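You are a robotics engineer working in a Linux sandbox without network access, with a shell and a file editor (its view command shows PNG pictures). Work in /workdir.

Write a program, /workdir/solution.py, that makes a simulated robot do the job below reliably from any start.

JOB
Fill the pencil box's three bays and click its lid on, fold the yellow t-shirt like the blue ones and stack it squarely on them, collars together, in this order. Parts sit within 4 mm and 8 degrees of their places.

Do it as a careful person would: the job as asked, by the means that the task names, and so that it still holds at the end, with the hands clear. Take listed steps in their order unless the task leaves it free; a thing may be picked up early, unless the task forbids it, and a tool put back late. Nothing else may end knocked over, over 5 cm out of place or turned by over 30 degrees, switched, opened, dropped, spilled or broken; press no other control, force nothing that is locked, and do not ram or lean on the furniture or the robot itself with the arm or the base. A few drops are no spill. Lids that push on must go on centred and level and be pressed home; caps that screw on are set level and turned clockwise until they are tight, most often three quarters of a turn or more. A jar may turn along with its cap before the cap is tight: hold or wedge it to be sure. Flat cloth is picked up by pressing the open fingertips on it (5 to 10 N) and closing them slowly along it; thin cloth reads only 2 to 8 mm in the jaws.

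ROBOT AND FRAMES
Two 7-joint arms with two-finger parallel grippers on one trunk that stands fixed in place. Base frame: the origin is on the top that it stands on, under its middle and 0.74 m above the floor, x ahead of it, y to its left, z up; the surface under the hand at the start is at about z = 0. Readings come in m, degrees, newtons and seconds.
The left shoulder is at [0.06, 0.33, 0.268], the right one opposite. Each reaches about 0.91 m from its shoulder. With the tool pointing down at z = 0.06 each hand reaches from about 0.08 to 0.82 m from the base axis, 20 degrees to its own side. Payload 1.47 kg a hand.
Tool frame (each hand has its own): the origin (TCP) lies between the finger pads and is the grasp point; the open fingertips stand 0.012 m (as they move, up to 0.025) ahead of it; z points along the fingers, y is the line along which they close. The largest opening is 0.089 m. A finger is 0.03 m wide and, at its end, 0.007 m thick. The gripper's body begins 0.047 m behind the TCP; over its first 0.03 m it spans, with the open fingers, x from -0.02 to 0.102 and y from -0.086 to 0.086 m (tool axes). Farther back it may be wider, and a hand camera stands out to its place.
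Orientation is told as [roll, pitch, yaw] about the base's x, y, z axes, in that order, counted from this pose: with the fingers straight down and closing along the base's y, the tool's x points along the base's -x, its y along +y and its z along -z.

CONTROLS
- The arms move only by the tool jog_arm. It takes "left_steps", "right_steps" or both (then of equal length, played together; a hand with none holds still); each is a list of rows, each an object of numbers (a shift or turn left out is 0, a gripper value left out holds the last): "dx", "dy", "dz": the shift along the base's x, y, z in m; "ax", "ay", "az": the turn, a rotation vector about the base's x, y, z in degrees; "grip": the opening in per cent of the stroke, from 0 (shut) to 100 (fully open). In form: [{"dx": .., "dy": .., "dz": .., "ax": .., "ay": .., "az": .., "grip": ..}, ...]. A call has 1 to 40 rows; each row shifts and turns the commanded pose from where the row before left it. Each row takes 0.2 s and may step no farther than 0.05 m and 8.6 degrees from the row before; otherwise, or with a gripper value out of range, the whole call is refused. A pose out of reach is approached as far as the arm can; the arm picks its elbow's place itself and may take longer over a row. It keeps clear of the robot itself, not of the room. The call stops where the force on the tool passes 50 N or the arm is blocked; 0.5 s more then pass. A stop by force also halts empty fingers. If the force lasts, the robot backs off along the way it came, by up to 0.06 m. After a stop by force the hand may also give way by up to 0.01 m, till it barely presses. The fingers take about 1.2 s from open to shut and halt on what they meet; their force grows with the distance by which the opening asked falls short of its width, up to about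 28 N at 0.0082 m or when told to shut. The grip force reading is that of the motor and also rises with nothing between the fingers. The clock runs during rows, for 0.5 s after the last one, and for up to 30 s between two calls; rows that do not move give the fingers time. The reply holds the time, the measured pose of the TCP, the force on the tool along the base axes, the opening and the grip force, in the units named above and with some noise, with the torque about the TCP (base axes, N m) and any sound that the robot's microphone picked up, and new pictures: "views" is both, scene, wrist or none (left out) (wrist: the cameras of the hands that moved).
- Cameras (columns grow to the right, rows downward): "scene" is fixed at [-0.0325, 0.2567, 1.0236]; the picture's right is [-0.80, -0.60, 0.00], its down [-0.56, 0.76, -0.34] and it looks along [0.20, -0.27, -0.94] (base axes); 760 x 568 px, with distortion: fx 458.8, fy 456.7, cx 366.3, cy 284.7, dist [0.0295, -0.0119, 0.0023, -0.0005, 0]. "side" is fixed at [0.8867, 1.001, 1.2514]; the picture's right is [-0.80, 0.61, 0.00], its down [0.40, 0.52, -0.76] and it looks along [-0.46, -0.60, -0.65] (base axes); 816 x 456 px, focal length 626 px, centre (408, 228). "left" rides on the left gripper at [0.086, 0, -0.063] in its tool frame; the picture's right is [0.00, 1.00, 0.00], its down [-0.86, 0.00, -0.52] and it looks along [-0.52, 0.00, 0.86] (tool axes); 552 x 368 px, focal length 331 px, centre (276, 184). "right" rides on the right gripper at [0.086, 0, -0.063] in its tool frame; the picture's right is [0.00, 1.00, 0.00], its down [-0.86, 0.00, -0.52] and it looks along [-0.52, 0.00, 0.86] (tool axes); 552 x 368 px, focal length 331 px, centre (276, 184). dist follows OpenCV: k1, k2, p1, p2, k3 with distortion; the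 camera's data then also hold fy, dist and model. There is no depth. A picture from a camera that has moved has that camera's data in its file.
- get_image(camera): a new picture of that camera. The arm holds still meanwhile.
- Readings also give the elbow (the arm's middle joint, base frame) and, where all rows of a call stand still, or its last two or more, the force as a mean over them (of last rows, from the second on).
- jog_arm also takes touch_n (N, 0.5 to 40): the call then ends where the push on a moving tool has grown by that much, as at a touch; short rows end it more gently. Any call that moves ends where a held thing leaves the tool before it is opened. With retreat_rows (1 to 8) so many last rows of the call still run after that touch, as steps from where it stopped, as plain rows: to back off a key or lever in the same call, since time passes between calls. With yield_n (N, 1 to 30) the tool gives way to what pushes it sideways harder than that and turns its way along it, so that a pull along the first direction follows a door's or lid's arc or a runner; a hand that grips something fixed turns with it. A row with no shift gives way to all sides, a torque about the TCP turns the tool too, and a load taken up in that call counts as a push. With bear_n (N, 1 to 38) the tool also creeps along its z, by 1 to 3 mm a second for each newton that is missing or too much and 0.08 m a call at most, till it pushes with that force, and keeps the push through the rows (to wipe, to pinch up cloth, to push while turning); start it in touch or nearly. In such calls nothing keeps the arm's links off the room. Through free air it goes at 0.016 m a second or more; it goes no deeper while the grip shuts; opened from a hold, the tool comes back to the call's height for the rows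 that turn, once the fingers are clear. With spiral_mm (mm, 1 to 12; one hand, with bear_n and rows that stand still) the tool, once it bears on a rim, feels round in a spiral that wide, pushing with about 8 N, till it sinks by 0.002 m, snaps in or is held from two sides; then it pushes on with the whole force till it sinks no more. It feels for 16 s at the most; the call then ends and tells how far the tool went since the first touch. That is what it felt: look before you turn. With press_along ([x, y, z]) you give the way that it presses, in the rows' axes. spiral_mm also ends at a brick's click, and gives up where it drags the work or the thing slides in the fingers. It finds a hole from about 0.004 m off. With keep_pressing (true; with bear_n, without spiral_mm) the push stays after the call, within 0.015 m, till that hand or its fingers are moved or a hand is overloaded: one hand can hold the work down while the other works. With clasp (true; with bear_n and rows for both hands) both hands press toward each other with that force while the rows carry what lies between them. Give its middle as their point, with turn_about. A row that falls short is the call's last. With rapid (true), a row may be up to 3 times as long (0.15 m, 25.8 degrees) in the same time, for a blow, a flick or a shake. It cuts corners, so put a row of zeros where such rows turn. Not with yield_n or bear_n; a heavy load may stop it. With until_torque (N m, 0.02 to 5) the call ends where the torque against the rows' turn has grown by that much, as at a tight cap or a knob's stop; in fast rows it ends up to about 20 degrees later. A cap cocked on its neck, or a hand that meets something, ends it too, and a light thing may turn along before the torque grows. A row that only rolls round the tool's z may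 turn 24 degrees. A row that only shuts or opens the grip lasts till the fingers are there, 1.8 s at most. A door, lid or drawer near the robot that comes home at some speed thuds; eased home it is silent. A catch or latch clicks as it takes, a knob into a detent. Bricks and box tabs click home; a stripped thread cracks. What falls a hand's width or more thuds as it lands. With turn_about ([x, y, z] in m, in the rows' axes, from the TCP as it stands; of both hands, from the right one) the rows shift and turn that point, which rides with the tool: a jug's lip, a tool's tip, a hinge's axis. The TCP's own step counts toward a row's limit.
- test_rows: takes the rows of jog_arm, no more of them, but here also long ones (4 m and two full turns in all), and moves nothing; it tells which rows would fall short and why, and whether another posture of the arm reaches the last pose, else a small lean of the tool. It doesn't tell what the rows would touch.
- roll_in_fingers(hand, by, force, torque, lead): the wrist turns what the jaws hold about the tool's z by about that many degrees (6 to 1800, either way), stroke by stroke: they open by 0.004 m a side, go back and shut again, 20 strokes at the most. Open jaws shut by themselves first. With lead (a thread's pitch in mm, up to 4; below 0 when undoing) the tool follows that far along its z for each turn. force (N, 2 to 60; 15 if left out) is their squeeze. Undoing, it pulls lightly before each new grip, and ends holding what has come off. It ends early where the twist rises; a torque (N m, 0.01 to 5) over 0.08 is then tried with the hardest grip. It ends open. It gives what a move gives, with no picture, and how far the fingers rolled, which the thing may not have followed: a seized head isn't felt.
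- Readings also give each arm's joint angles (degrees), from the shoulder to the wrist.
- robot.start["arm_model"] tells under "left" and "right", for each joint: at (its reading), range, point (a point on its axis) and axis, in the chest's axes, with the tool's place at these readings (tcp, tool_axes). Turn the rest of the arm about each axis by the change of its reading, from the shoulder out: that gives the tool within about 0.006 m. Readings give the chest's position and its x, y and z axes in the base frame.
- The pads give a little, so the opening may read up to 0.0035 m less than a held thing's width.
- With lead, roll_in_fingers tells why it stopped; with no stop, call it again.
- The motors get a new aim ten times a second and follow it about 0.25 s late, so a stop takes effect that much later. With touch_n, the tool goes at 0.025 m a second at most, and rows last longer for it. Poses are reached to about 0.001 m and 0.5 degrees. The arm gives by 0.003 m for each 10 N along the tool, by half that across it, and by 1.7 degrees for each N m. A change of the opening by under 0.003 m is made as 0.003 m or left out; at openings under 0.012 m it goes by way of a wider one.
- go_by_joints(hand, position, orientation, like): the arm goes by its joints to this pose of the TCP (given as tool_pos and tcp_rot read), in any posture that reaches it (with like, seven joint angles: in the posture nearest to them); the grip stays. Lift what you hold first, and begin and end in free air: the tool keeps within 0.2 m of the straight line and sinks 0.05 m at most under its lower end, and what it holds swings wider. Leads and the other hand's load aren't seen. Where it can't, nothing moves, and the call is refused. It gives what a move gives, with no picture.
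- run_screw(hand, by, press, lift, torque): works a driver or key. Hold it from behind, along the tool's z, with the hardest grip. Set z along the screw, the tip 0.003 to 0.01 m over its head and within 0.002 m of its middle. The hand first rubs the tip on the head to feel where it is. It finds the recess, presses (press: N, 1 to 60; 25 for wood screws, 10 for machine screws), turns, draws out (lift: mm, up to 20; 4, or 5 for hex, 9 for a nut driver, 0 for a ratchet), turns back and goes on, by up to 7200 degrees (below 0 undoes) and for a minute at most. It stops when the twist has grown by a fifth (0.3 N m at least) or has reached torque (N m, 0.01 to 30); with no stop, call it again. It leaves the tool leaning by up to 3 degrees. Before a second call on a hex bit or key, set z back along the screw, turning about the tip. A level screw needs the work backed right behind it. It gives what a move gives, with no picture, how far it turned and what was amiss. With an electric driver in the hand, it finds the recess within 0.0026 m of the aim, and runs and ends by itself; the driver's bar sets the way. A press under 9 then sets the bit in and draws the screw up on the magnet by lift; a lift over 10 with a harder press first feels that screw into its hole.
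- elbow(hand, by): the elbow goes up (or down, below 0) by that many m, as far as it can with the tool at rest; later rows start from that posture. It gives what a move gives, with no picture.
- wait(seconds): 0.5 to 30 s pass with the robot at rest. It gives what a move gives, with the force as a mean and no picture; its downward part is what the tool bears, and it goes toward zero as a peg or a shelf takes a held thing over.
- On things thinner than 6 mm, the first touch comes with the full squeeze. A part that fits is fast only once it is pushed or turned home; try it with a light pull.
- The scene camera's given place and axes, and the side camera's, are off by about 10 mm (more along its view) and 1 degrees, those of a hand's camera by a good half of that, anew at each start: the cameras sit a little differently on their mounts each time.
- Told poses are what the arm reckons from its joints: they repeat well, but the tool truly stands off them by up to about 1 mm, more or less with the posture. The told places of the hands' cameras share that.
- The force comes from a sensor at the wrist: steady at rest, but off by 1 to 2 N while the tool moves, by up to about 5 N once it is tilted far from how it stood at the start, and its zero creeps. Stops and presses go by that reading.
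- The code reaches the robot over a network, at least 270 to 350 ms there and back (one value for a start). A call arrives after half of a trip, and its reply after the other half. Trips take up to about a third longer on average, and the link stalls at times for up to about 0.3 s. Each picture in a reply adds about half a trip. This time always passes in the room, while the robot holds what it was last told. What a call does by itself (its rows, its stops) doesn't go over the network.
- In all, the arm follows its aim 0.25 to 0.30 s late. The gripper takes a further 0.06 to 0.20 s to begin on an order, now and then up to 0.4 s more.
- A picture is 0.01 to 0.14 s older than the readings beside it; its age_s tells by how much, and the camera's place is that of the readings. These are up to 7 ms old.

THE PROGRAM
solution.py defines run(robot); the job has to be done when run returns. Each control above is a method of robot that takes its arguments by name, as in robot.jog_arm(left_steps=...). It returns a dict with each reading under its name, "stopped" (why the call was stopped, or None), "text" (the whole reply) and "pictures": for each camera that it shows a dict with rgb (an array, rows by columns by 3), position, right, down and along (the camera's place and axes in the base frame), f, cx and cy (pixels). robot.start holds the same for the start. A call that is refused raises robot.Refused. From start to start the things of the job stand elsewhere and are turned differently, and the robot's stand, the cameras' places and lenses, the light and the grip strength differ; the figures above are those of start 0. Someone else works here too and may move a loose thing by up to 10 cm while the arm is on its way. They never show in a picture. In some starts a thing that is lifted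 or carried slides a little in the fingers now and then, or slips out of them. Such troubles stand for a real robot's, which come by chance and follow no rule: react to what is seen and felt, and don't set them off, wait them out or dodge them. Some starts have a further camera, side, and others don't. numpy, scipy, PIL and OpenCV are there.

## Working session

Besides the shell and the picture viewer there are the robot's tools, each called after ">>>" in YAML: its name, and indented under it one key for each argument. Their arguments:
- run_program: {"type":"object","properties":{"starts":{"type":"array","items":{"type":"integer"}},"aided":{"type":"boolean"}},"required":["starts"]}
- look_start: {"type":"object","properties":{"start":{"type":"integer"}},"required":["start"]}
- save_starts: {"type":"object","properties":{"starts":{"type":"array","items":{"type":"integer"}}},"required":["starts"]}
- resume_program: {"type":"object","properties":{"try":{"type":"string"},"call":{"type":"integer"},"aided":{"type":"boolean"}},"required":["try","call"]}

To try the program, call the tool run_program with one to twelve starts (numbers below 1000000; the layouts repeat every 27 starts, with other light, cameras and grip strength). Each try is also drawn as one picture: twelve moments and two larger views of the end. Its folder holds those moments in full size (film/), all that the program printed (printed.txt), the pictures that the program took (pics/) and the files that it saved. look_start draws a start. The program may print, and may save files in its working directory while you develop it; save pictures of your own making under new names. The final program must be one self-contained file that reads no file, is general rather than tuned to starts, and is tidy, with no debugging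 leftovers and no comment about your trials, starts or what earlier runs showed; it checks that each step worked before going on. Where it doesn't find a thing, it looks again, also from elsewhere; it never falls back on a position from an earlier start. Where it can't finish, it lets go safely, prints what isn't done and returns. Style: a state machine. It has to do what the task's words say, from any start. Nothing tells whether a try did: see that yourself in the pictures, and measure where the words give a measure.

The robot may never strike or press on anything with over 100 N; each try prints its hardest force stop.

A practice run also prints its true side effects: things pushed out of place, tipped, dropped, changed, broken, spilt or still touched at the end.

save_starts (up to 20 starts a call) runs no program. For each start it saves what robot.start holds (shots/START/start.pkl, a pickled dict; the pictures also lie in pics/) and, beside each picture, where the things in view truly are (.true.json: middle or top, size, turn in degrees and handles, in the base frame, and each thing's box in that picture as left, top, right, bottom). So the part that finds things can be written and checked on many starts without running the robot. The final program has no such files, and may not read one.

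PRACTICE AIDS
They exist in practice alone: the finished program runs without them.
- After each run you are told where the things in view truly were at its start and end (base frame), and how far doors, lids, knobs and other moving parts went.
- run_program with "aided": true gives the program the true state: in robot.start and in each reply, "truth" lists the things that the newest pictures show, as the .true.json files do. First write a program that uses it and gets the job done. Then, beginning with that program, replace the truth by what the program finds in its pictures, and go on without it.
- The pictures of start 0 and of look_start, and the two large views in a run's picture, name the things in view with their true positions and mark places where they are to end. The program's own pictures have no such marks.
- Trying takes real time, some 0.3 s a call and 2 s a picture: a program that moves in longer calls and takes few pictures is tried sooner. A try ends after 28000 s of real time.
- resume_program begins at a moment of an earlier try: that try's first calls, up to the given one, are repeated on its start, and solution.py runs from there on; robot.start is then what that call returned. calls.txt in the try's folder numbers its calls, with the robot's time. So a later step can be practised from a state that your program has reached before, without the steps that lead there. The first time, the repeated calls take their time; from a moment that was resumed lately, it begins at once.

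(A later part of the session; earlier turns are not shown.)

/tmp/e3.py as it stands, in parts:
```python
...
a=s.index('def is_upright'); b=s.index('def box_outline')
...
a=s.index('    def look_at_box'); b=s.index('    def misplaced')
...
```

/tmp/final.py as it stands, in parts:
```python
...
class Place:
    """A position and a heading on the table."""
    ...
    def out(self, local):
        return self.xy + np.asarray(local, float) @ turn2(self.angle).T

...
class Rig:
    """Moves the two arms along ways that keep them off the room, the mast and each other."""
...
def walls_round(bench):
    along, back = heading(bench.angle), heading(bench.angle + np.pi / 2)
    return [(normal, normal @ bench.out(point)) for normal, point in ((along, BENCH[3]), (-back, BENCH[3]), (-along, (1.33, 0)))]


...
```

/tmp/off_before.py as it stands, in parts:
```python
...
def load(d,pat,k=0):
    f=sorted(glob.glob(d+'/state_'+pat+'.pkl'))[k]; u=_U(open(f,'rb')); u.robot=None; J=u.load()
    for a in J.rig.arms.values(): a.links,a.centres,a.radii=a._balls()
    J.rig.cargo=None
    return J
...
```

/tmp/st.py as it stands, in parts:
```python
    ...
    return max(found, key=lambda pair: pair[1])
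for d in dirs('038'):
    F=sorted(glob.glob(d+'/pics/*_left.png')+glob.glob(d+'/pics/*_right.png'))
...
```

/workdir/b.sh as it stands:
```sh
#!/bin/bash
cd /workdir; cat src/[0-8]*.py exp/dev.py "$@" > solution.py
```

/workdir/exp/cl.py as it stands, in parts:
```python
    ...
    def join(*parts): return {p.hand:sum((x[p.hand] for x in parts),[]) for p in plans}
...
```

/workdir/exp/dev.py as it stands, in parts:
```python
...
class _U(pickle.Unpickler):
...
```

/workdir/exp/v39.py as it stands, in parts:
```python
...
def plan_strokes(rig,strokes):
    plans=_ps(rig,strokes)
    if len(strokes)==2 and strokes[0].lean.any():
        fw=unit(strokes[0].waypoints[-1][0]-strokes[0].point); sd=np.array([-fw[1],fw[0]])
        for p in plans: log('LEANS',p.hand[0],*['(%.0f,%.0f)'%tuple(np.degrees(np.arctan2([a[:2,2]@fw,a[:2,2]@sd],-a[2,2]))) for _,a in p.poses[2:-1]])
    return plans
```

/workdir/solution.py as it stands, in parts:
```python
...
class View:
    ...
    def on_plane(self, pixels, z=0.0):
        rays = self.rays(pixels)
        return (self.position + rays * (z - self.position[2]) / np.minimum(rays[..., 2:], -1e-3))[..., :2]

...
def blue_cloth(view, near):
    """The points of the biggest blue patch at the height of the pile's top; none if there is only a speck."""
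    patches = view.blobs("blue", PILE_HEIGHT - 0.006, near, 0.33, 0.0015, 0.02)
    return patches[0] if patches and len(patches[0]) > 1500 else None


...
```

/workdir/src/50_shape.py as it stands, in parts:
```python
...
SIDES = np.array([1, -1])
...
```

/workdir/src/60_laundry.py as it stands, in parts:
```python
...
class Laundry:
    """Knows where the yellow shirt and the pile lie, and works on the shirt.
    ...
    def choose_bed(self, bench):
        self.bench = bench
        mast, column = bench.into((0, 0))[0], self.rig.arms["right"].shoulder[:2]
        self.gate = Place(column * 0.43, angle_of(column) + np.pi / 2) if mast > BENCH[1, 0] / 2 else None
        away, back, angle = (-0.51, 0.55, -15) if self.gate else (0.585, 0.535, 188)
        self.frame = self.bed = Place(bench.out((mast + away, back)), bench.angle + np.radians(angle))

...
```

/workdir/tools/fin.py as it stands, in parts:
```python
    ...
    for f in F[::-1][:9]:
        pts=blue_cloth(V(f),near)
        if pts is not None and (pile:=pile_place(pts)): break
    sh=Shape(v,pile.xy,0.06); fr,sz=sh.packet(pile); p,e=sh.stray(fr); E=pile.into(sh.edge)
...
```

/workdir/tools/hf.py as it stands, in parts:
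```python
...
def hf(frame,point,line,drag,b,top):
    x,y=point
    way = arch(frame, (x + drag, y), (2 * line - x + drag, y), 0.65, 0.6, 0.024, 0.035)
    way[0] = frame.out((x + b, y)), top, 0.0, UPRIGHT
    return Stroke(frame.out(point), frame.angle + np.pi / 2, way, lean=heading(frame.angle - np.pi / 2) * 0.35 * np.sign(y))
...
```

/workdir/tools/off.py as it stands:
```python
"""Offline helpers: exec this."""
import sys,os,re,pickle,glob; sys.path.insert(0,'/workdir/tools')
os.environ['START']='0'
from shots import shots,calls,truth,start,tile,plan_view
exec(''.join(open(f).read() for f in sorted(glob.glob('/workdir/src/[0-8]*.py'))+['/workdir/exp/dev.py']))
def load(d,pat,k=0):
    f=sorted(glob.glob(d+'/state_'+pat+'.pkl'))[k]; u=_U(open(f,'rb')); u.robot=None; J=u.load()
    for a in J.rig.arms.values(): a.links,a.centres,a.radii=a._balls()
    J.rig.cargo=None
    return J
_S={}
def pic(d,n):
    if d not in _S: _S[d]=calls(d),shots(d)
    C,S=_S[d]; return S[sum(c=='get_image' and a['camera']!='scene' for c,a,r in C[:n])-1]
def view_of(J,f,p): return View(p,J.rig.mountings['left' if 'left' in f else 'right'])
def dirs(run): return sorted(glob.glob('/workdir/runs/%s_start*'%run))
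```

```bash
cd /workdir; ./b.sh; cat > tools/hf2.py <<'E'
exec(open('/workdir/tools/hf.py').read().split('for s in sys.argv')[0])
D={}
for f in sorted(glob.glob('/workdir/runs/0[23]*/state_*_fill.pkl')): D[int(f.split('start')[1].split('/')[0])%27]=f
for k in sorted(D)[int(sys.argv[1])::2]:
    try:
        with open(D[k],'rb') as f: u=_U(f); u.robot=None; job=u.load()
    except Exception as e: print(k,e); continue
    start=pickle.load(open('/workdir/shots/%d/start.pkl'%k,'rb'))
    class R: pass
    R.start=start; rig=Rig(R); rig.walls=walls_round(job.desk.bench); L=Laundry(rig,None); L.choose_bed(job.desk.bench)
    fr=Place(L.bed.out((0.01,0)),L.bed.angle); s='%2d %s'%(k,fr)
    for v in ((0.085,0.015,0.17),(0.18,0.085,0.195)):
        st=[hf(fr,np.array([0.4,0.075*sd]),0.19,*v) for sd in SIDES]
        try: plans=plan_strokes(rig,st)
        except Setback: s+=' | FAIL'; continue
        s+=' |'+''.join(' %s %.1f %s'%(p.hand[0],p.cost,[int(np.degrees(np.arccos(min(1,-a[2,2])))) for _,a in (p.poses[2],p.poses[3],p.poses[-3])]) for p in plans)
    print(s,flush=True)
E
(python3 tools/hf2.py 0 > /tmp/a1 2>&1 &); python3 tools/hf2.py 1 > /tmp/a2 2>&1; sleep 8; sort -n /tmp/a1 /tmp/a2
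```

```text
 0 (-0.530, 0.281, -36.5) | l 1.2 [23, 23, 46] r 2.9 [23, 32, 32] | l 1.4 [23, 46, 39] r 1.8 [23, 32, 24]
 1 (-0.531, 0.280, -36.5) | l 1.1 [23, 23, 46] r 2.8 [23, 32, 32] | l 1.5 [23, 46, 39] r 1.7 [23, 32, 23]
 2 (-0.522, 0.294, -37.5) | l 1.2 [12, 17, 39] r 2.9 [23, 32, 32] | l 1.8 [12, 36, 39] r 1.5 [23, 23, 24]
 3 (-0.529, 0.282, -36.5) | l 1.2 [23, 23, 46] r 2.8 [23, 32, 32] | l 1.4 [23, 46, 39] r 1.7 [23, 32, 24]
 4 (-0.530, 0.281, -36.5) | l 1.1 [23, 23, 46] r 2.8 [23, 32, 32] | l 1.4 [23, 46, 39] r 1.6 [23, 32, 24]
 5 (-0.525, 0.289, -37.2) | l 1.2 [12, 17, 39] r 2.8 [23, 32, 32] | l 1.8 [12, 36, 39] r 1.5 [23, 23, 24]
 6 (-0.530, 0.281, -36.5) | l 1.1 [23, 23, 46] r 2.8 [23, 32, 32] | l 1.5 [23, 46, 39] r 1.7 [23, 32, 24]
 7 (-0.530, 0.282, -36.8) | l 1.1 [23, 23, 46] r 2.9 [23, 32, 32] | l 1.5 [23, 47, 39] r 1.8 [23, 32, 24]
 8 (-0.524, 0.292, -37.5) | l 1.1 [12, 17, 39] r 2.9 [23, 32, 32] | l 1.4 [23, 46, 39] r 2.1 [23, 32, 24]
 9 (-0.523, 0.290, -37.0) | l 1.0 [12, 12, 39] r 2.7 [23, 23, 32] | l 1.7 [12, 36, 39] r 1.3 [23, 23, 24]
10 (-0.524, 0.291, -37.2) | l 1.2 [12, 17, 39] r 2.8 [23, 32, 32] | l 1.7 [23, 41, 46] r 2.6 [23, 46, 24]
11 (-0.529, 0.284, -37.0) | l 1.2 [23, 23, 46] r 2.9 [23, 32, 32] | l 1.5 [23, 46, 39] r 1.9 [23, 32, 24]
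12 (0.553, 0.157, -149.8) | r 2.9 [36, 46, 17] l 3.7 [12, 32, 39] | r 11.1 [48, 48, 32] l 4.7 [23, 29, 29]
13 (0.552, 0.155, -150.0) | r 2.9 [36, 47, 18] l 3.8 [12, 32, 39] | r 11.0 [48, 48, 32] l 4.8 [23, 29, 29]
14 (-0.525, 0.288, -37.0) | l 1.1 [12, 17, 39] r 2.7 [23, 32, 32] | l 1.7 [23, 41, 46] r 2.5 [23, 46, 24]
15 (-0.522, 0.293, -37.2) | l 1.0 [12, 12, 39] r 2.7 [23, 23, 32] | l 1.6 [12, 32, 39] r 1.4 [23, 23, 24]
16 (-0.530, 0.281, -36.5) | l 1.3 [12, 17, 39] r 2.6 [23, 32, 32] | l 1.4 [23, 46, 39] r 1.7 [23, 32, 24]
17 (0.556, 0.151, -150.0) | r 1.7 [23, 33, 29] l 4.0 [0, 17, 34] | r 0.5 [23, 29, 41] l 4.0 [12, 20, 16]
18 (-0.532, 0.279, -36.5) | l 1.1 [23, 23, 46] r 2.8 [23, 32, 32] | l 1.9 [36, 46, 55] r 1.2 [12, 12, 11]
19 (-0.524, 0.290, -37.2) | l 1.1 [12, 17, 39] r 2.8 [23, 32, 32] | l 1.7 [12, 36, 39] r 1.5 [23, 23, 24]
20 (-0.524, 0.291, -37.5) | l 1.2 [12, 17, 27] r 2.9 [23, 32, 32] | l 1.4 [23, 46, 39] r 2.1 [23, 32, 23]
21 (-0.530, 0.281, -36.5) | l 1.1 [23, 23, 46] r 2.8 [23, 32, 32] | l 1.5 [23, 46, 39] r 1.7 [23, 32, 24]
22 (-0.523, 0.292, -37.5) | l 1.1 [12, 17, 39] r 2.9 [23, 32, 32] | l 1.5 [23, 47, 39] r 2.1 [23, 32, 24]
23 (-0.530, 0.283, -36.8) | l 1.1 [23, 23, 46] r 2.9 [23, 32, 32] | l 1.5 [23, 41, 46] r 2.5 [23, 46, 24]
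24 (-0.523, 0.292, -37.5) | l 1.1 [12, 17, 39] r 2.9 [23, 32, 32] | l 1.7 [24, 41, 46] r 2.6 [23, 46, 24]
25 (-0.530, 0.281, -36.5) | l 1.0 [23, 23, 46] r 2.8 [23, 32, 32] | l 1.5 [23, 46, 39] r 1.7 [23, 32, 24]
26 (0.558, 0.157, -149.0) | r 3.7 [35, 35, 32] l 2.7 [0, 17, 34] | r 3.1 [35, 46, 32] l 3.1 [0, 17, 34]
```

```bash
cd /workdir; cat src/[0-8]*.py > solution.py; rm -rf src_bak39; cp -r src src_bak39; tail -4 solution.py; grep -c "" solution.py
```

```text
def run(robot):
    Job(robot).run()
2339
```

>>> run_program:
  starts: [3012,3013,3014,3015,3016,3017,3018,3019,3020,3021,3022,3023]

```text
start 3012: the program ran to its end; ended at 629 s after 302 calls; force stops 0; side effects: none; picture: runs/039_start3012/film.png
truly, at the start (base frame, m): pencil box middle [0.281, 0.055, 0.007], turned 133.0 degrees; flat highlighter middle [0.389, 0.055, 0.008], turned -53.0 degrees; small glue stick middle [0.232, -0.079, 0.016], turned 137.0 degrees; school eraser middle [0.388, -0.106, 0.008], turned 15.0 degrees; pencil box lid middle [0.165, -0.099, 0.019], turned 137.0 degrees; yellow t-shirt middle [-0.1, 0.184, 0.032], its own corners (two of the hem, then the upper outer ends) [[-0.032, 0.224, 0.001], [-0.093, 0.184, 0.001], [-0.189, 0.25, 0.001], [-0.017, 0.14, 0.001]], the middle of its top edge [-0.186, 0.167, 0.005], 20% lying open; school things board middle [0.199, -0.063, 0.006], turned 137.0 degrees
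truly, at the end (base frame, m): pencil box middle [0.286, 0.055, 0.007], turned 133.0 degrees; flat highlighter middle [0.278, 0.046, 0.012], turned -47.0 degrees; small glue stick middle [0.312, 0.046, 0.014], turned 133.0 degrees; school eraser middle [0.267, 0.093, 0.012], turned -47.0 degrees; pencil box lid middle [0.286, 0.055, 0.018], turned 133.0 degrees; yellow t-shirt middle [-0.277, 0.542, 0.061], its own corners (two of the hem, then the upper outer ends) [[-0.311, 0.462, 0.057], [-0.339, 0.493, 0.056], [-0.285, 0.499, 0.057], [-0.208, 0.517, 0.059]], the middle of its top edge [-0.324, 0.448, 0.052], 27% lying open; folded t-shirt middle [-0.281, 0.537, 0.037], turned 153.0 degrees; folded t-shirt middle [-0.28, 0.524, 0.016], turned 150.0 degrees; shirt board middle [-0.279, 0.531, 0.003], turned 152.0 degrees; school things board middle [0.199, -0.063, 0.006], turned 137.0 degrees
truly, parts that move: pedal bin lid turns from 0 (shut) to 94 (open) degrees: -0 at the start, -0 to -0 on the way, -0 at the end
Done.

start 3013: the program ran to its end; ended at 692 s after 342 calls; force stops 0; side effects: none; picture: runs/039_start3013/film.png
truly, at the start (base frame, m): pencil box middle [0.386, -0.06, 0.007], turned 135.0 degrees; flat highlighter middle [0.315, -0.095, 0.014], turned 135.0 degrees; small glue stick middle [0.304, -0.155, 0.016], turned 135.0 degrees; school eraser middle [0.207, -0.001, 0.008], turned 76.0 degrees; pencil box lid middle [0.237, -0.173, 0.019], turned 135.0 degrees; yellow t-shirt middle [0.042, 0.162, 0.032], its own corners (two of the hem, then the upper outer ends) [[0.096, 0.221, 0.001], [0.05, 0.165, 0.001], [-0.062, 0.198, 0.001], [0.135, 0.146, 0.001]], the middle of its top edge [-0.034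, 0.12, 0.005], 21% lying open; school things board middle [0.272, -0.138, 0.006], turned 135.0 degrees
truly, at the end (base frame, m): pencil box middle [0.389, -0.065, 0.007], turned 135.0 degrees; flat highlighter middle [0.381, -0.073, 0.012], turned 135.0 degrees; small glue stick middle [0.415, -0.073, 0.014], turned 135.0 degrees; school eraser middle [0.369, -0.028, 0.012], turned 135.0 degrees; pencil box lid middle [0.389, -0.065, 0.017], turned 135.0 degrees; yellow t-shirt middle [-0.212, 0.452, 0.061], its own corners (two of the hem, then the upper outer ends) [[-0.25, 0.38, 0.06], [-0.27, 0.419, 0.059], [-0.228, 0.405, 0.067], [-0.137, 0.378, 0.038]], the middle of its top edge [-0.284, 0.364, 0.049], 28% lying open; folded t-shirt middle [-0.218, 0.444, 0.037], turned 146.0 degrees; folded t-shirt middle [-0.217, 0.428, 0.016], turned 143.0 degrees; shirt board middle [-0.217, 0.437, 0.003], turned 145.0 degrees
Not done: the yellow t-shirt lies on the blue ones, but a part of it sticks out.

start 3014: the program ran to its end; ended at 693 s after 344 calls; force stops 0; side effects: none; picture: runs/039_start3014/film.png
truly, at the start (base frame, m): pencil box middle [0.198, 0.426, 0.007], turned -118.0 degrees; flat highlighter middle [0.316, 0.381, 0.014], turned -135.0 degrees; small glue stick middle [0.376, 0.37, 0.016], turned -135.0 degrees; school eraser middle [0.256, 0.218, 0.008], turned 39.0 degrees; pencil box lid middle [0.393, 0.303, 0.019], turned -135.0 degrees; yellow t-shirt middle [0.131, 0.034, 0.032], its own corners (two of the hem, then the upper outer ends) [[0.067, 0.081, 0.001], [0.128, 0.041, 0.001], [0.105, -0.073, 0.001], [0.138, 0.128, 0.001]], the middle of its top edge [0.18, -0.037, 0.005], 20% lying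 open; school things board middle [0.358, 0.339, 0.006], turned -135.0 degrees
truly, at the end (base frame, m): pencil box middle [0.199, 0.427, 0.007], turned -118.0 degrees; flat highlighter middle [0.21, 0.421, 0.012], turned -118.0 degrees; small glue stick middle [0.199, 0.454, 0.014], turned -118.0 degrees; school eraser middle [0.17, 0.397, 0.012], turned 62.0 degrees; pencil box lid middle [0.199, 0.427, 0.018], turned -118.0 degrees; yellow t-shirt middle [-0.257, -0.114, 0.061], its own corners (two of the hem, then the upper outer ends) [[-0.17, -0.131, 0.064], [-0.246, -0.189, 0.058], [-0.227, -0.115, 0.055], [-0.216, -0.063, 0.056]], the middle of its top edge [-0.18, -0.189, 0.049], 27% lying open; school things board middle [0.359, 0.338, 0.006], turned -135.0 degrees; folded t-shirt middle [-0.256, -0.115, 0.037], turned -122.0 degrees; folded t-shirt middle [-0.24, -0.114, 0.016], turned -125.0 degrees; shirt board middle [-0.249, -0.114, 0.003], turned -124.0 degrees
truly, parts that move: pedal bin lid turns from 0 (shut) to 94 (open) degrees: -0 at the start, -0 to -0 on the way, -0 at the end
Done.

start 3015: the program ran to its end; ended at 580 s after 293 calls; force stops 0; side effects: none; picture: runs/039_start3015/film.png
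truly, at the start (base frame, m): pencil box middle [0.348, 0.047, 0.007], turned 137.0 degrees; flat highlighter middle [0.167, 0.052, 0.008], turned -133.0 degrees; small glue stick middle [0.234, -0.085, 0.016], turned 135.0 degrees; school eraser middle [0.173, -0.022, 0.014], turned 135.0 degrees; pencil box lid middle [0.166, -0.102, 0.019], turned 135.0 degrees; yellow t-shirt middle [-0.067, 0.174, 0.032], its own corners (two of the hem, then the upper outer ends) [[-0.016, 0.235, 0.001], [-0.06, 0.176, 0.001], [-0.173, 0.205, 0.001], [0.026, 0.161, 0.001]], the middle of its top edge [-0.142, 0.128, 0.005], 20% lying open; school things board middle [0.202, -0.067, 0.006], turned 135.0 degrees
truly, at the end (base frame, m): pencil box middle [0.352, 0.046, 0.007], turned 137.0 degrees; flat highlighter middle [0.343, 0.037, 0.012], turned 138.0 degrees; small glue stick middle [0.378, 0.038, 0.014], turned 138.0 degrees; school eraser middle [0.33, 0.082, 0.012], turned 137.0 degrees; pencil box lid middle [0.352, 0.046, 0.017], turned 137.0 degrees; yellow t-shirt middle [-0.257, 0.534, 0.061], its own corners (two of the hem, then the upper outer ends) [[-0.3, 0.467, 0.066], [-0.331, 0.53, 0.06], [-0.286, 0.497, 0.069], [-0.208, 0.47, 0.058]], the middle of its top edge [-0.341, 0.461, 0.046], 27% lying open; folded t-shirt middle [-0.255, 0.539, 0.037], turned 132.0 degrees; folded t-shirt middle [-0.269, 0.527, 0.016], turned 128.0 degrees; shirt board middle [-0.264, 0.525, 0.003], turned 130.0 degrees; school things board middle [0.201, -0.068, 0.006], turned 135.0 degrees
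Done.

start 3016: the program ran to its end; ended at 839 s after 424 calls; force stops 0; side effects: none; picture: runs/039_start3016/film.png
truly, at the start (base frame, m): pencil box middle [0.287, 0.082, 0.007], turned 135.0 degrees; flat highlighter middle [0.269, -0.031, 0.014], turned 108.0 degrees; small glue stick middle [0.234, -0.085, 0.016], turned 135.0 degrees; school eraser middle [0.147, 0.093, 0.008], turned -179.0 degrees; pencil box lid middle [0.166, -0.102, 0.019], turned 135.0 degrees; yellow t-shirt middle [-0.091, 0.132, 0.032], its own corners (two of the hem, then the upper outer ends) [[-0.02, 0.166, 0.001], [-0.084, 0.131, 0.001], [-0.174, 0.204, 0.001], [-0.011, 0.081, 0.001]], the middle of its top edge [-0.178, 0.121, 0.005], 21% lying open; school things board middle [0.202, -0.067, 0.006], turned 135.0 degrees
truly, at the end (base frame, m): pencil box middle [0.295, 0.082, 0.007], turned 135.0 degrees; flat highlighter middle [0.285, 0.073, 0.012], turned 135.0 degrees; small glue stick middle [0.32, 0.073, 0.014], turned 135.0 degrees; school eraser middle [0.275, 0.119, 0.012], turned 135.0 degrees; pencil box lid middle [0.294, 0.082, 0.018], turned 135.0 degrees; yellow t-shirt middle [-0.283, 0.53, 0.061], its own corners (two of the hem, then the upper outer ends) [[-0.316, 0.442, 0.059], [-0.348, 0.49, 0.056], [-0.292, 0.473, 0.068], [-0.258, 0.511, 0.058]], the middle of its top edge [-0.362, 0.459, 0.049], 26% lying open; folded t-shirt middle [-0.283, 0.525, 0.037], turned 140.0 degrees; folded t-shirt middle [-0.287, 0.511, 0.016], turned 137.0 degrees; shirt board middle [-0.283, 0.518, 0.003], turned 138.0 degrees; school things board middle [0.202, -0.067, 0.006], turned 135.0 degrees
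Setback in fill: the eraser is not properly in the fingers.
Setback in cover: the lid is not properly in the fingers.
Setback in spread: the right arm did not come into its posture.
Setback in fold_sides: go_by_joints was refused: it found no way there; nothing moved.
Setback in fold_half: go_by_joints was refused: it found no way there; nothing moved.
Done.

start 3017: the program ran to its end; ended at 592 s after 301 calls; force stops 0; side effects: none; picture: runs/039_start3017/film.png
truly, at the start (base frame, m): pencil box middle [0.303, 0.034, 0.007], turned 129.0 degrees; flat highlighter middle [0.234, -0.021, 0.014], turned 138.0 degrees; small glue stick middle [0.227, -0.081, 0.016], turned 138.0 degrees; school eraser middle [0.434, -0.005, 0.008], turned 97.0 degrees; pencil box lid middle [0.16, -0.102, 0.019], turned 138.0 degrees; yellow t-shirt middle [-0.082, 0.144, 0.032], its own corners (two of the hem, then the upper outer ends) [[-0.016, 0.187, 0.001], [-0.074, 0.144, 0.001], [-0.174, 0.205, 0.001], [0.004, 0.105, 0.001]], the middle of its top edge [-0.166, 0.122, 0.005], 21% lying open; school things board middle [0.194, -0.065, 0.006], turned 138.0 degrees
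truly, at the end (base frame, m): pencil box middle [0.309, 0.035, 0.007], turned 130.0 degrees; flat highlighter middle [0.299, 0.027, 0.012], turned 130.0 degrees; small glue stick middle [0.335, 0.024, 0.014], turned 130.0 degrees; school eraser middle [0.292, 0.074, 0.012], turned 130.0 degrees; pencil box lid middle [0.309, 0.035, 0.017], turned 130.0 degrees; yellow t-shirt middle [-0.279, 0.543, 0.061], its own corners (two of the hem, then the upper outer ends) [[-0.327, 0.474, 0.056], [-0.35, 0.54, 0.061], [-0.286, 0.497, 0.065], [-0.235, 0.494, 0.057]], the middle of its top edge [-0.345, 0.455, 0.049], 25% lying open; folded t-shirt middle [-0.28, 0.542, 0.037], turned 138.0 degrees; folded t-shirt middle [-0.285, 0.527, 0.016], turned 136.0 degrees; shirt board middle [-0.282, 0.533, 0.003], turned 137.0 degrees
truly, parts that move: pedal bin lid turns from 0 (shut) to 94 (open) degrees: -0 at the start, -0 to -0 on the way, -0 at the end
Done.

start 3018: the program ran to its end; ended at 660 s after 311 calls; force stops 0; side effects: none; picture: runs/039_start3018/film.png
truly, at the start (base frame, m): pencil box middle [0.335, 0.045, 0.007], turned 148.0 degrees; flat highlighter middle [0.239, -0.021, 0.014], turned 136.0 degrees; small glue stick middle [0.229, -0.081, 0.016], turned 136.0 degrees; school eraser middle [0.175, -0.296, 0.008], turned 168.0 degrees; pencil box lid middle [0.162, -0.1, 0.019], turned 136.0 degrees; yellow t-shirt middle [-0.068, 0.156, 0.032], its own corners (two of the hem, then the upper outer ends) [[-0.001, 0.198, 0.001], [-0.061, 0.157, 0.001], [-0.159, 0.22, 0.001], [0.017, 0.115, 0.001]], the middle of its top edge [-0.153, 0.137, 0.005], 20% lying open; school things board middle [0.197, -0.064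, 0.006], turned 136.0 degrees
truly, at the end (base frame, m): pencil box middle [0.338, 0.044, 0.007], turned 148.0 degrees; flat highlighter middle [0.332, 0.034, 0.012], turned 148.0 degrees; small glue stick middle [0.365, 0.041, 0.014], turned 148.0 degrees; school eraser middle [0.31, 0.075, 0.012], turned 148.0 degrees; pencil box lid middle [0.338, 0.044, 0.017], turned 148.0 degrees; yellow t-shirt middle [-0.271, 0.547, 0.061], its own corners (two of the hem, then the upper outer ends) [[-0.31, 0.471, 0.057], [-0.342, 0.523, 0.062], [-0.284, 0.531, 0.074], [-0.275, 0.521, 0.055]], the middle of its top edge [-0.344, 0.466, 0.049], 26% lying open; folded t-shirt middle [-0.273, 0.546, 0.037], turned 142.0 degrees; folded t-shirt middle [-0.275, 0.531, 0.016], turned 140.0 degrees; shirt board middle [-0.273, 0.539, 0.003], turned 141.0 degrees
Done.

start 3019: the program ran to its end; ended at 619 s after 318 calls; force stops 0; side effects: none; picture: runs/039_start3019/film.png
truly, at the start (base frame, m): pencil box middle [0.274, 0.063, 0.007], turned 143.0 degrees; flat highlighter middle [0.244, -0.025, 0.014], turned 135.0 degrees; small glue stick middle [0.234, -0.085, 0.016], turned 135.0 degrees; school eraser middle [0.136, -0.196, 0.008], turned 115.0 degrees; pencil box lid middle [0.166, -0.102, 0.019], turned 135.0 degrees; yellow t-shirt middle [-0.09, 0.168, 0.032], its own corners (two of the hem, then the upper outer ends) [[-0.042, 0.232, 0.001], [-0.082, 0.171, 0.001], [-0.197, 0.193, 0.001], [0.005, 0.162, 0.001]], the middle of its top edge [-0.161, 0.118, 0.005], 20% lying open; school things board middle [0.202, -0.067, 0.006], turned 135.0 degrees
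truly, at the end (base frame, m): pencil box middle [0.272, 0.067, 0.007], turned 143.0 degrees; flat highlighter middle [0.264, 0.057, 0.012], turned 143.0 degrees; small glue stick middle [0.298, 0.063, 0.014], turned 143.0 degrees; school eraser middle [0.246, 0.1, 0.012], turned 143.0 degrees; pencil box lid middle [0.272, 0.067, 0.017], turned 143.0 degrees; yellow t-shirt middle [-0.275, 0.533, 0.062], its own corners (two of the hem, then the upper outer ends) [[-0.314, 0.461, 0.057], [-0.374, 0.572, 0.064], [-0.322, 0.518, 0.052], [-0.226, 0.48, 0.06]], the middle of its top edge [-0.367, 0.463, 0.049], 28% lying open; folded t-shirt middle [-0.28, 0.53, 0.037], turned 128.0 degrees; folded t-shirt middle [-0.29, 0.525, 0.016], turned 126.0 degrees; shirt board middle [-0.282, 0.523, 0.003], turned 127.0 degrees; school things board middle [0.201, -0.068, 0.006], turned 135.0 degrees
Done.

start 3020: the program ran to its end; ended at 683 s after 327 calls; force stops 0; side effects: none; picture: runs/039_start3020/film.png
truly, at the start (base frame, m): pencil box middle [0.307, 0.086, 0.007], turned 133.0 degrees; flat highlighter middle [0.245, -0.026, 0.014], turned 130.0 degrees; small glue stick middle [0.229, -0.085, 0.016], turned 130.0 degrees; school eraser middle [0.102, 0.02, 0.008], turned 62.0 degrees; pencil box lid middle [0.161, -0.096, 0.019], turned 130.0 degrees; yellow t-shirt middle [-0.056, 0.167, 0.032], its own corners (two of the hem, then the upper outer ends) [[0.008, 0.213, 0.001], [-0.049, 0.167, 0.001], [-0.151, 0.223, 0.001], [0.032, 0.132, 0.001]], the middle of its top edge [-0.139, 0.141, 0.005], 21% lying open; school things board middle [0.199, -0.064, 0.006], turned 130.0 degrees
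truly, at the end (base frame, m): pencil box middle [0.309, 0.082, 0.007], turned 133.0 degrees; flat highlighter middle [0.301, 0.074, 0.012], turned 133.0 degrees; small glue stick middle [0.335, 0.072, 0.014], turned 133.0 degrees; school eraser middle [0.291, 0.12, 0.012], turned -47.0 degrees; pencil box lid middle [0.309, 0.082, 0.017], turned 133.0 degrees; yellow t-shirt middle [-0.257, 0.531, 0.062], its own corners (two of the hem, then the upper outer ends) [[-0.294, 0.45, 0.057], [-0.346, 0.512, 0.059], [-0.237, 0.491, 0.077], [-0.23, 0.517, 0.056]], the middle of its top edge [-0.333, 0.453, 0.049], 25% lying open; folded t-shirt middle [-0.264, 0.524, 0.037], turned 142.0 degrees; folded t-shirt middle [-0.266, 0.509, 0.016], turned 139.0 degrees; shirt board middle [-0.264, 0.517, 0.003], turned 141.0 degrees
Done.

start 3021: the program ran to its end; ended at 636 s after 300 calls; force stops 0; side effects: none; picture: runs/039_start3021/film.png
truly, at the start (base frame, m): pencil box middle [0.301, 0.1, 0.007], turned 129.0 degrees; flat highlighter middle [0.274, -0.034, 0.014], turned -75.0 degrees; small glue stick middle [0.23, -0.083, 0.016], turned 134.0 degrees; school eraser middle [0.171, -0.019, 0.014], turned 134.0 degrees; pencil box lid middle [0.163, -0.099, 0.019], turned 134.0 degrees; yellow t-shirt middle [-0.056, 0.145, 0.032], its own corners (two of the hem, then the upper outer ends) [[0.012, 0.187, 0.001], [-0.048, 0.145, 0.001], [-0.146, 0.208, 0.001], [0.03, 0.104, 0.001]], the middle of its top edge [-0.14, 0.125, 0.005], 21% lying open; school things board middle [0.199, -0.065, 0.006], turned 134.0 degrees
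truly, at the end (base frame, m): pencil box middle [0.302, 0.1, 0.007], turned 128.0 degrees; flat highlighter middle [0.293, 0.093, 0.012], turned -51.0 degrees; small glue stick middle [0.327, 0.088, 0.014], turned 128.0 degrees; school eraser middle [0.287, 0.14, 0.012], turned 129.0 degrees; pencil box lid middle [0.302, 0.1, 0.017], turned 129.0 degrees; yellow t-shirt middle [-0.271, 0.509, 0.062], its own corners (two of the hem, then the upper outer ends) [[-0.354, 0.49, 0.057], [-0.341, 0.511, 0.057], [-0.307, 0.474, 0.056], [-0.26, 0.434, 0.049]], the middle of its top edge [-0.374, 0.481, 0.049], 25% lying open; folded t-shirt middle [-0.273, 0.507, 0.037], turned 106.0 degrees; folded t-shirt middle [-0.277, 0.499, 0.016], turned 104.0 degrees; shirt board middle [-0.277, 0.502, 0.003], turned 105.0 degrees; school things board middle [0.199, -0.064, 0.006], turned 134.0 degrees
Done.

start 3022: the program ran to its end; ended at 683 s after 335 calls; force stops 0; side effects: none; picture: runs/039_start3022/film.png
truly, at the start (base frame, m): pencil box middle [0.284, 0.067, 0.007], turned 144.0 degrees; flat highlighter middle [0.246, -0.023, 0.014], turned 136.0 degrees; small glue stick middle [0.237, -0.083, 0.016], turned 136.0 degrees; school eraser middle [0.183, 0.143, 0.008], turned -17.0 degrees; pencil box lid middle [0.17, -0.102, 0.019], turned 136.0 degrees; yellow t-shirt middle [-0.087, 0.151, 0.032], its own corners (two of the hem, then the upper outer ends) [[-0.026, 0.202, 0.001], [-0.079, 0.153, 0.001], [-0.185, 0.201, 0.001], [0.003, 0.122, 0.001]], the middle of its top edge [-0.168, 0.119, 0.005], 21% lying open; school things board middle [0.204, -0.066, 0.006], turned 136.0 degrees
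truly, at the end (base frame, m): pencil box middle [0.289, 0.067, 0.007], turned 144.0 degrees; flat highlighter middle [0.282, 0.057, 0.012], turned 144.0 degrees; small glue stick middle [0.315, 0.062, 0.014], turned 144.0 degrees; school eraser middle [0.263, 0.099, 0.012], turned -35.0 degrees; pencil box lid middle [0.289, 0.067, 0.017], turned 144.0 degrees; yellow t-shirt middle [-0.28, 0.52, 0.062], its own corners (two of the hem, then the upper outer ends) [[-0.329, 0.45, 0.062], [-0.365, 0.509, 0.058], [-0.291, 0.494, 0.062], [-0.255, 0.45, 0.064]], the middle of its top edge [-0.358, 0.455, 0.05], 25% lying open; folded t-shirt middle [-0.282, 0.53, 0.037], turned 128.0 degrees; folded t-shirt middle [-0.297, 0.522, 0.016], turned 125.0 degrees; shirt board middle [-0.29, 0.519, 0.003], turned 126.0 degrees; school things board middle [0.203, -0.067, 0.006], turned 136.0 degrees
Setback in fold_half: a pose was out of reach.
Done.

start 3023: the program ran to its end; ended at 663 s after 341 calls; force stops 0; side effects: none; picture: runs/039_start3023/film.png
truly, at the start (base frame, m): pencil box middle [0.293, 0.501, 0.007], turned -150.0 degrees; flat highlighter middle [0.204, 0.523, 0.008], turned 40.0 degrees; small glue stick middle [0.438, 0.446, 0.016], turned -135.0 degrees; school eraser middle [0.6, 0.401, 0.008], turned 77.0 degrees; pencil box lid middle [0.456, 0.378, 0.019], turned -135.0 degrees; yellow t-shirt middle [0.208, 0.117, 0.032], its own corners (two of the hem, then the upper outer ends) [[0.156, 0.177, 0.001], [0.207, 0.125, 0.001], [0.159, 0.018, 0.001], [0.236, 0.207, 0.001]], the middle of its top edge [0.24, 0.036, 0.005], 20% lying open
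truly, at the end (base frame, m): pencil box middle [0.296, 0.505, 0.007], turned -150.0 degrees; flat highlighter middle [0.302, 0.494, 0.012], turned 30.0 degrees; small glue stick middle [0.311, 0.528, 0.014], turned -150.0 degrees; school eraser middle [0.255, 0.496, 0.012], turned 30.0 degrees; pencil box lid middle [0.296, 0.505, 0.017], turned -150.0 degrees; yellow t-shirt middle [-0.191, -0.069, 0.064], its own corners (two of the hem, then the upper outer ends) [[-0.098, -0.081, 0.054], [-0.171, -0.13, 0.06], [-0.185, -0.108, 0.06], [-0.126, -0.026, 0.062]], the middle of its top edge [-0.111, -0.145, 0.049], 26% lying open; folded t-shirt middle [-0.188, -0.069, 0.037], turned -134.0 degrees; folded t-shirt middle [-0.178, -0.074, 0.016], turned -136.0 degrees; shirt board middle [-0.181, -0.07, 0.003], turned -135.0 degrees
Setback in fill: the eraser is not properly in the fingers.
Done.
```

```bash
cd /workdir; ./b.sh; sed -i "s/dirs('038')/dirs('039')/" /tmp/st.py; python3 /tmp/st.py; python3 - <<'E'
import re
s=open('/workdir/tools/fin.py').read()
s=s.replace("        pts=blue_cloth(V(f),near)\n","        if np.linalg.norm(V(f).on_plane(np.array([[276,150.]]),0.05)[0]-near)>0.1: continue\n        pts=blue_cloth(V(f),near)\n")
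open('/workdir/tools/fin.py','w').write(s)
E
rm -f view/a.png view/b.png; python3 tools/fin.py view/a.png 340 4 039; python3 tools/pk.py view/b.png 220 039; cat src/[0-8]*.py > solution.py
```

```text
3012 348 (0.001, -0.001, -1.7) [0.212 0.197] misfit 0.004 [-0.084  0.09 ] 0.0032 [-0.084  0.09 ] 0.0031 beyond 0.012
3013 368 (-0.001, -0.004, -2.6) [0.222 0.194] misfit 0.010 [-0.004  0.103] 0.0155 [-0.004  0.103] 0.0148 beyond 0.013
3013 375 (-0.001, -0.004, -2.3) [0.222 0.195] misfit 0.009 [-0.005  0.107] 0.0195 [-0.005  0.107] 0.0189 beyond 0.013
3013 383 (-0.001, -0.005, -2.5) [0.221 0.194] misfit 0.010 [-0.006  0.107] 0.0200 [-0.006  0.107] 0.0196 beyond 0.013
3013 390 (-0.001, -0.005, -2.4) [0.222 0.194] misfit 0.010 [-0.007  0.107] 0.0192 [-0.007  0.107] 0.0188 beyond 0.013
3014 391 (0.003, -0.000, -5.7) [0.217 0.192] misfit 0.013 [-0.083 -0.095] 0.0070 [-0.083 -0.095] 0.0070 beyond 0.012
3015 338 (-0.001, 0.000, 0.3) [0.221 0.192] misfit 0.002 [ 0.07  -0.099] 0.0033 [ 0.055 -0.097] 0.0034 beyond 0.005
3016 474 (0.002, -0.004, -3.9) [0.22  0.196] misfit 0.012 [-0.085 -0.087] 0.0071 [ 0.06  -0.098] 0.0044 beyond 0.020
3017 347 (0.012, -0.007, 1.6) [0.223 0.179] misfit 0.014 [-0.08   0.081] 0.0034 [-0.08   0.081] 0.0032 beyond 0.001
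3018 357 (0.005, 0.000, -2.2) [0.221 0.186] misfit 0.009 [-0.079  0.092] 0.0037 [0.059 0.095] 0.0031 beyond 0.003
3019 364 (0.004, -0.003, -2.8) [0.226 0.189] misfit 0.009 [-0.08   0.095] 0.0026 [-0.08   0.095] 0.0027 beyond 0.009
3020 375 (-0.006, -0.005, -1.6) [0.213 0.182] misfit 0.009 [-0.084  0.092] 0.0037 [-0.084  0.092] 0.0036 beyond 0.005
3021 339 (0.000, -0.004, -2.6) [0.221 0.184] misfit 0.009 [-0.004  0.099] 0.0162 [-0.004  0.099] 0.0163 beyond 0.008
3021 347 (0.000, -0.006, -3.2) [0.22  0.179] misfit 0.012 [-0.006  0.088] 0.0055 [-0.006  0.088] 0.0056 beyond 0.008
3022 376 (-0.003, 0.005, 4.3) [0.215 0.191] misfit 0.013 [-0.085 -0.085] 0.0108 [-0.085 -0.085] 0.0113 beyond 0.017
3022 383 (-0.005, 0.007, 4.4) [0.21  0.191] misfit 0.016 [-0.065 -0.079] 0.0034 [-0.065 -0.079] 0.0031 beyond 0.018
3023 378 (-0.002, -0.005, 0.2) [0.22  0.202] misfit 0.005 [-0.037  0.093] 0.0146 [-0.037  0.093] 0.0142 beyond 0.011
3023 389 (-0.000, -0.010, -0.6) [0.219 0.199] misfit 0.011 [-0.064  0.074] 0.0075 [-0.064  0.074] 0.0074 beyond 0.013
3012 off (0.001, -0.001, -1.7) size [0.212 0.197] stray 0.003 beyond pile: spine -0.007 collar -0.001 sides 0.012 0.006
3013 off (-0.001, -0.005, -2.4) size [0.222 0.194] stray 0.019 beyond pile: spine 0.000 collar 0.001 sides 0.013 0.007
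3014 off (0.003, -0.000, -5.7) size [0.217 0.192] stray 0.007 beyond pile: spine -0.006 collar 0.002 sides 0.012 0.005
3015 off (-0.001, 0.000, 0.3) size [0.221 0.192] stray 0.003 beyond pile: spine -0.000 collar 0.005 sides 0.005 0.005
3016 off (0.002, -0.004, -3.9) size [0.22  0.196] stray 0.007 beyond pile: spine -0.004 collar 0.005 sides 0.020 -0.002
3017 off (0.012, -0.007, 1.6) size [0.223 0.179] stray 0.003 beyond pile: spine -0.013 collar 0.015 sides 0.001 -0.005
3018 off (0.005, 0.000, -2.2) size [0.221 0.186] stray 0.004 beyond pile: spine -0.007 collar 0.008 sides 0.000 0.003
3019 off (0.004, -0.003, -2.8) size [0.226 0.189] stray 0.003 beyond pile: spine -0.002 collar 0.009 sides 0.009 0.001
3020 off (-0.006, -0.005, -1.6) size [0.213 0.182] stray 0.004 beyond pile: spine 0.000 collar -0.007 sides 0.005 -0.005
3021 off (0.000, -0.006, -3.2) size [0.22  0.179] stray 0.005 beyond pile: spine -0.001 collar 0.005 sides 0.008 -0.007
3022 off (-0.005, 0.007, 4.4) size [0.21  0.191] stray 0.003 beyond pile: spine -0.000 collar -0.002 sides -0.006 0.018
3023 off (-0.000, -0.010, -0.6) size [0.219 0.199] stray 0.007 beyond pile: spine -0.002 collar 0.003 sides 0.013 0.008
```

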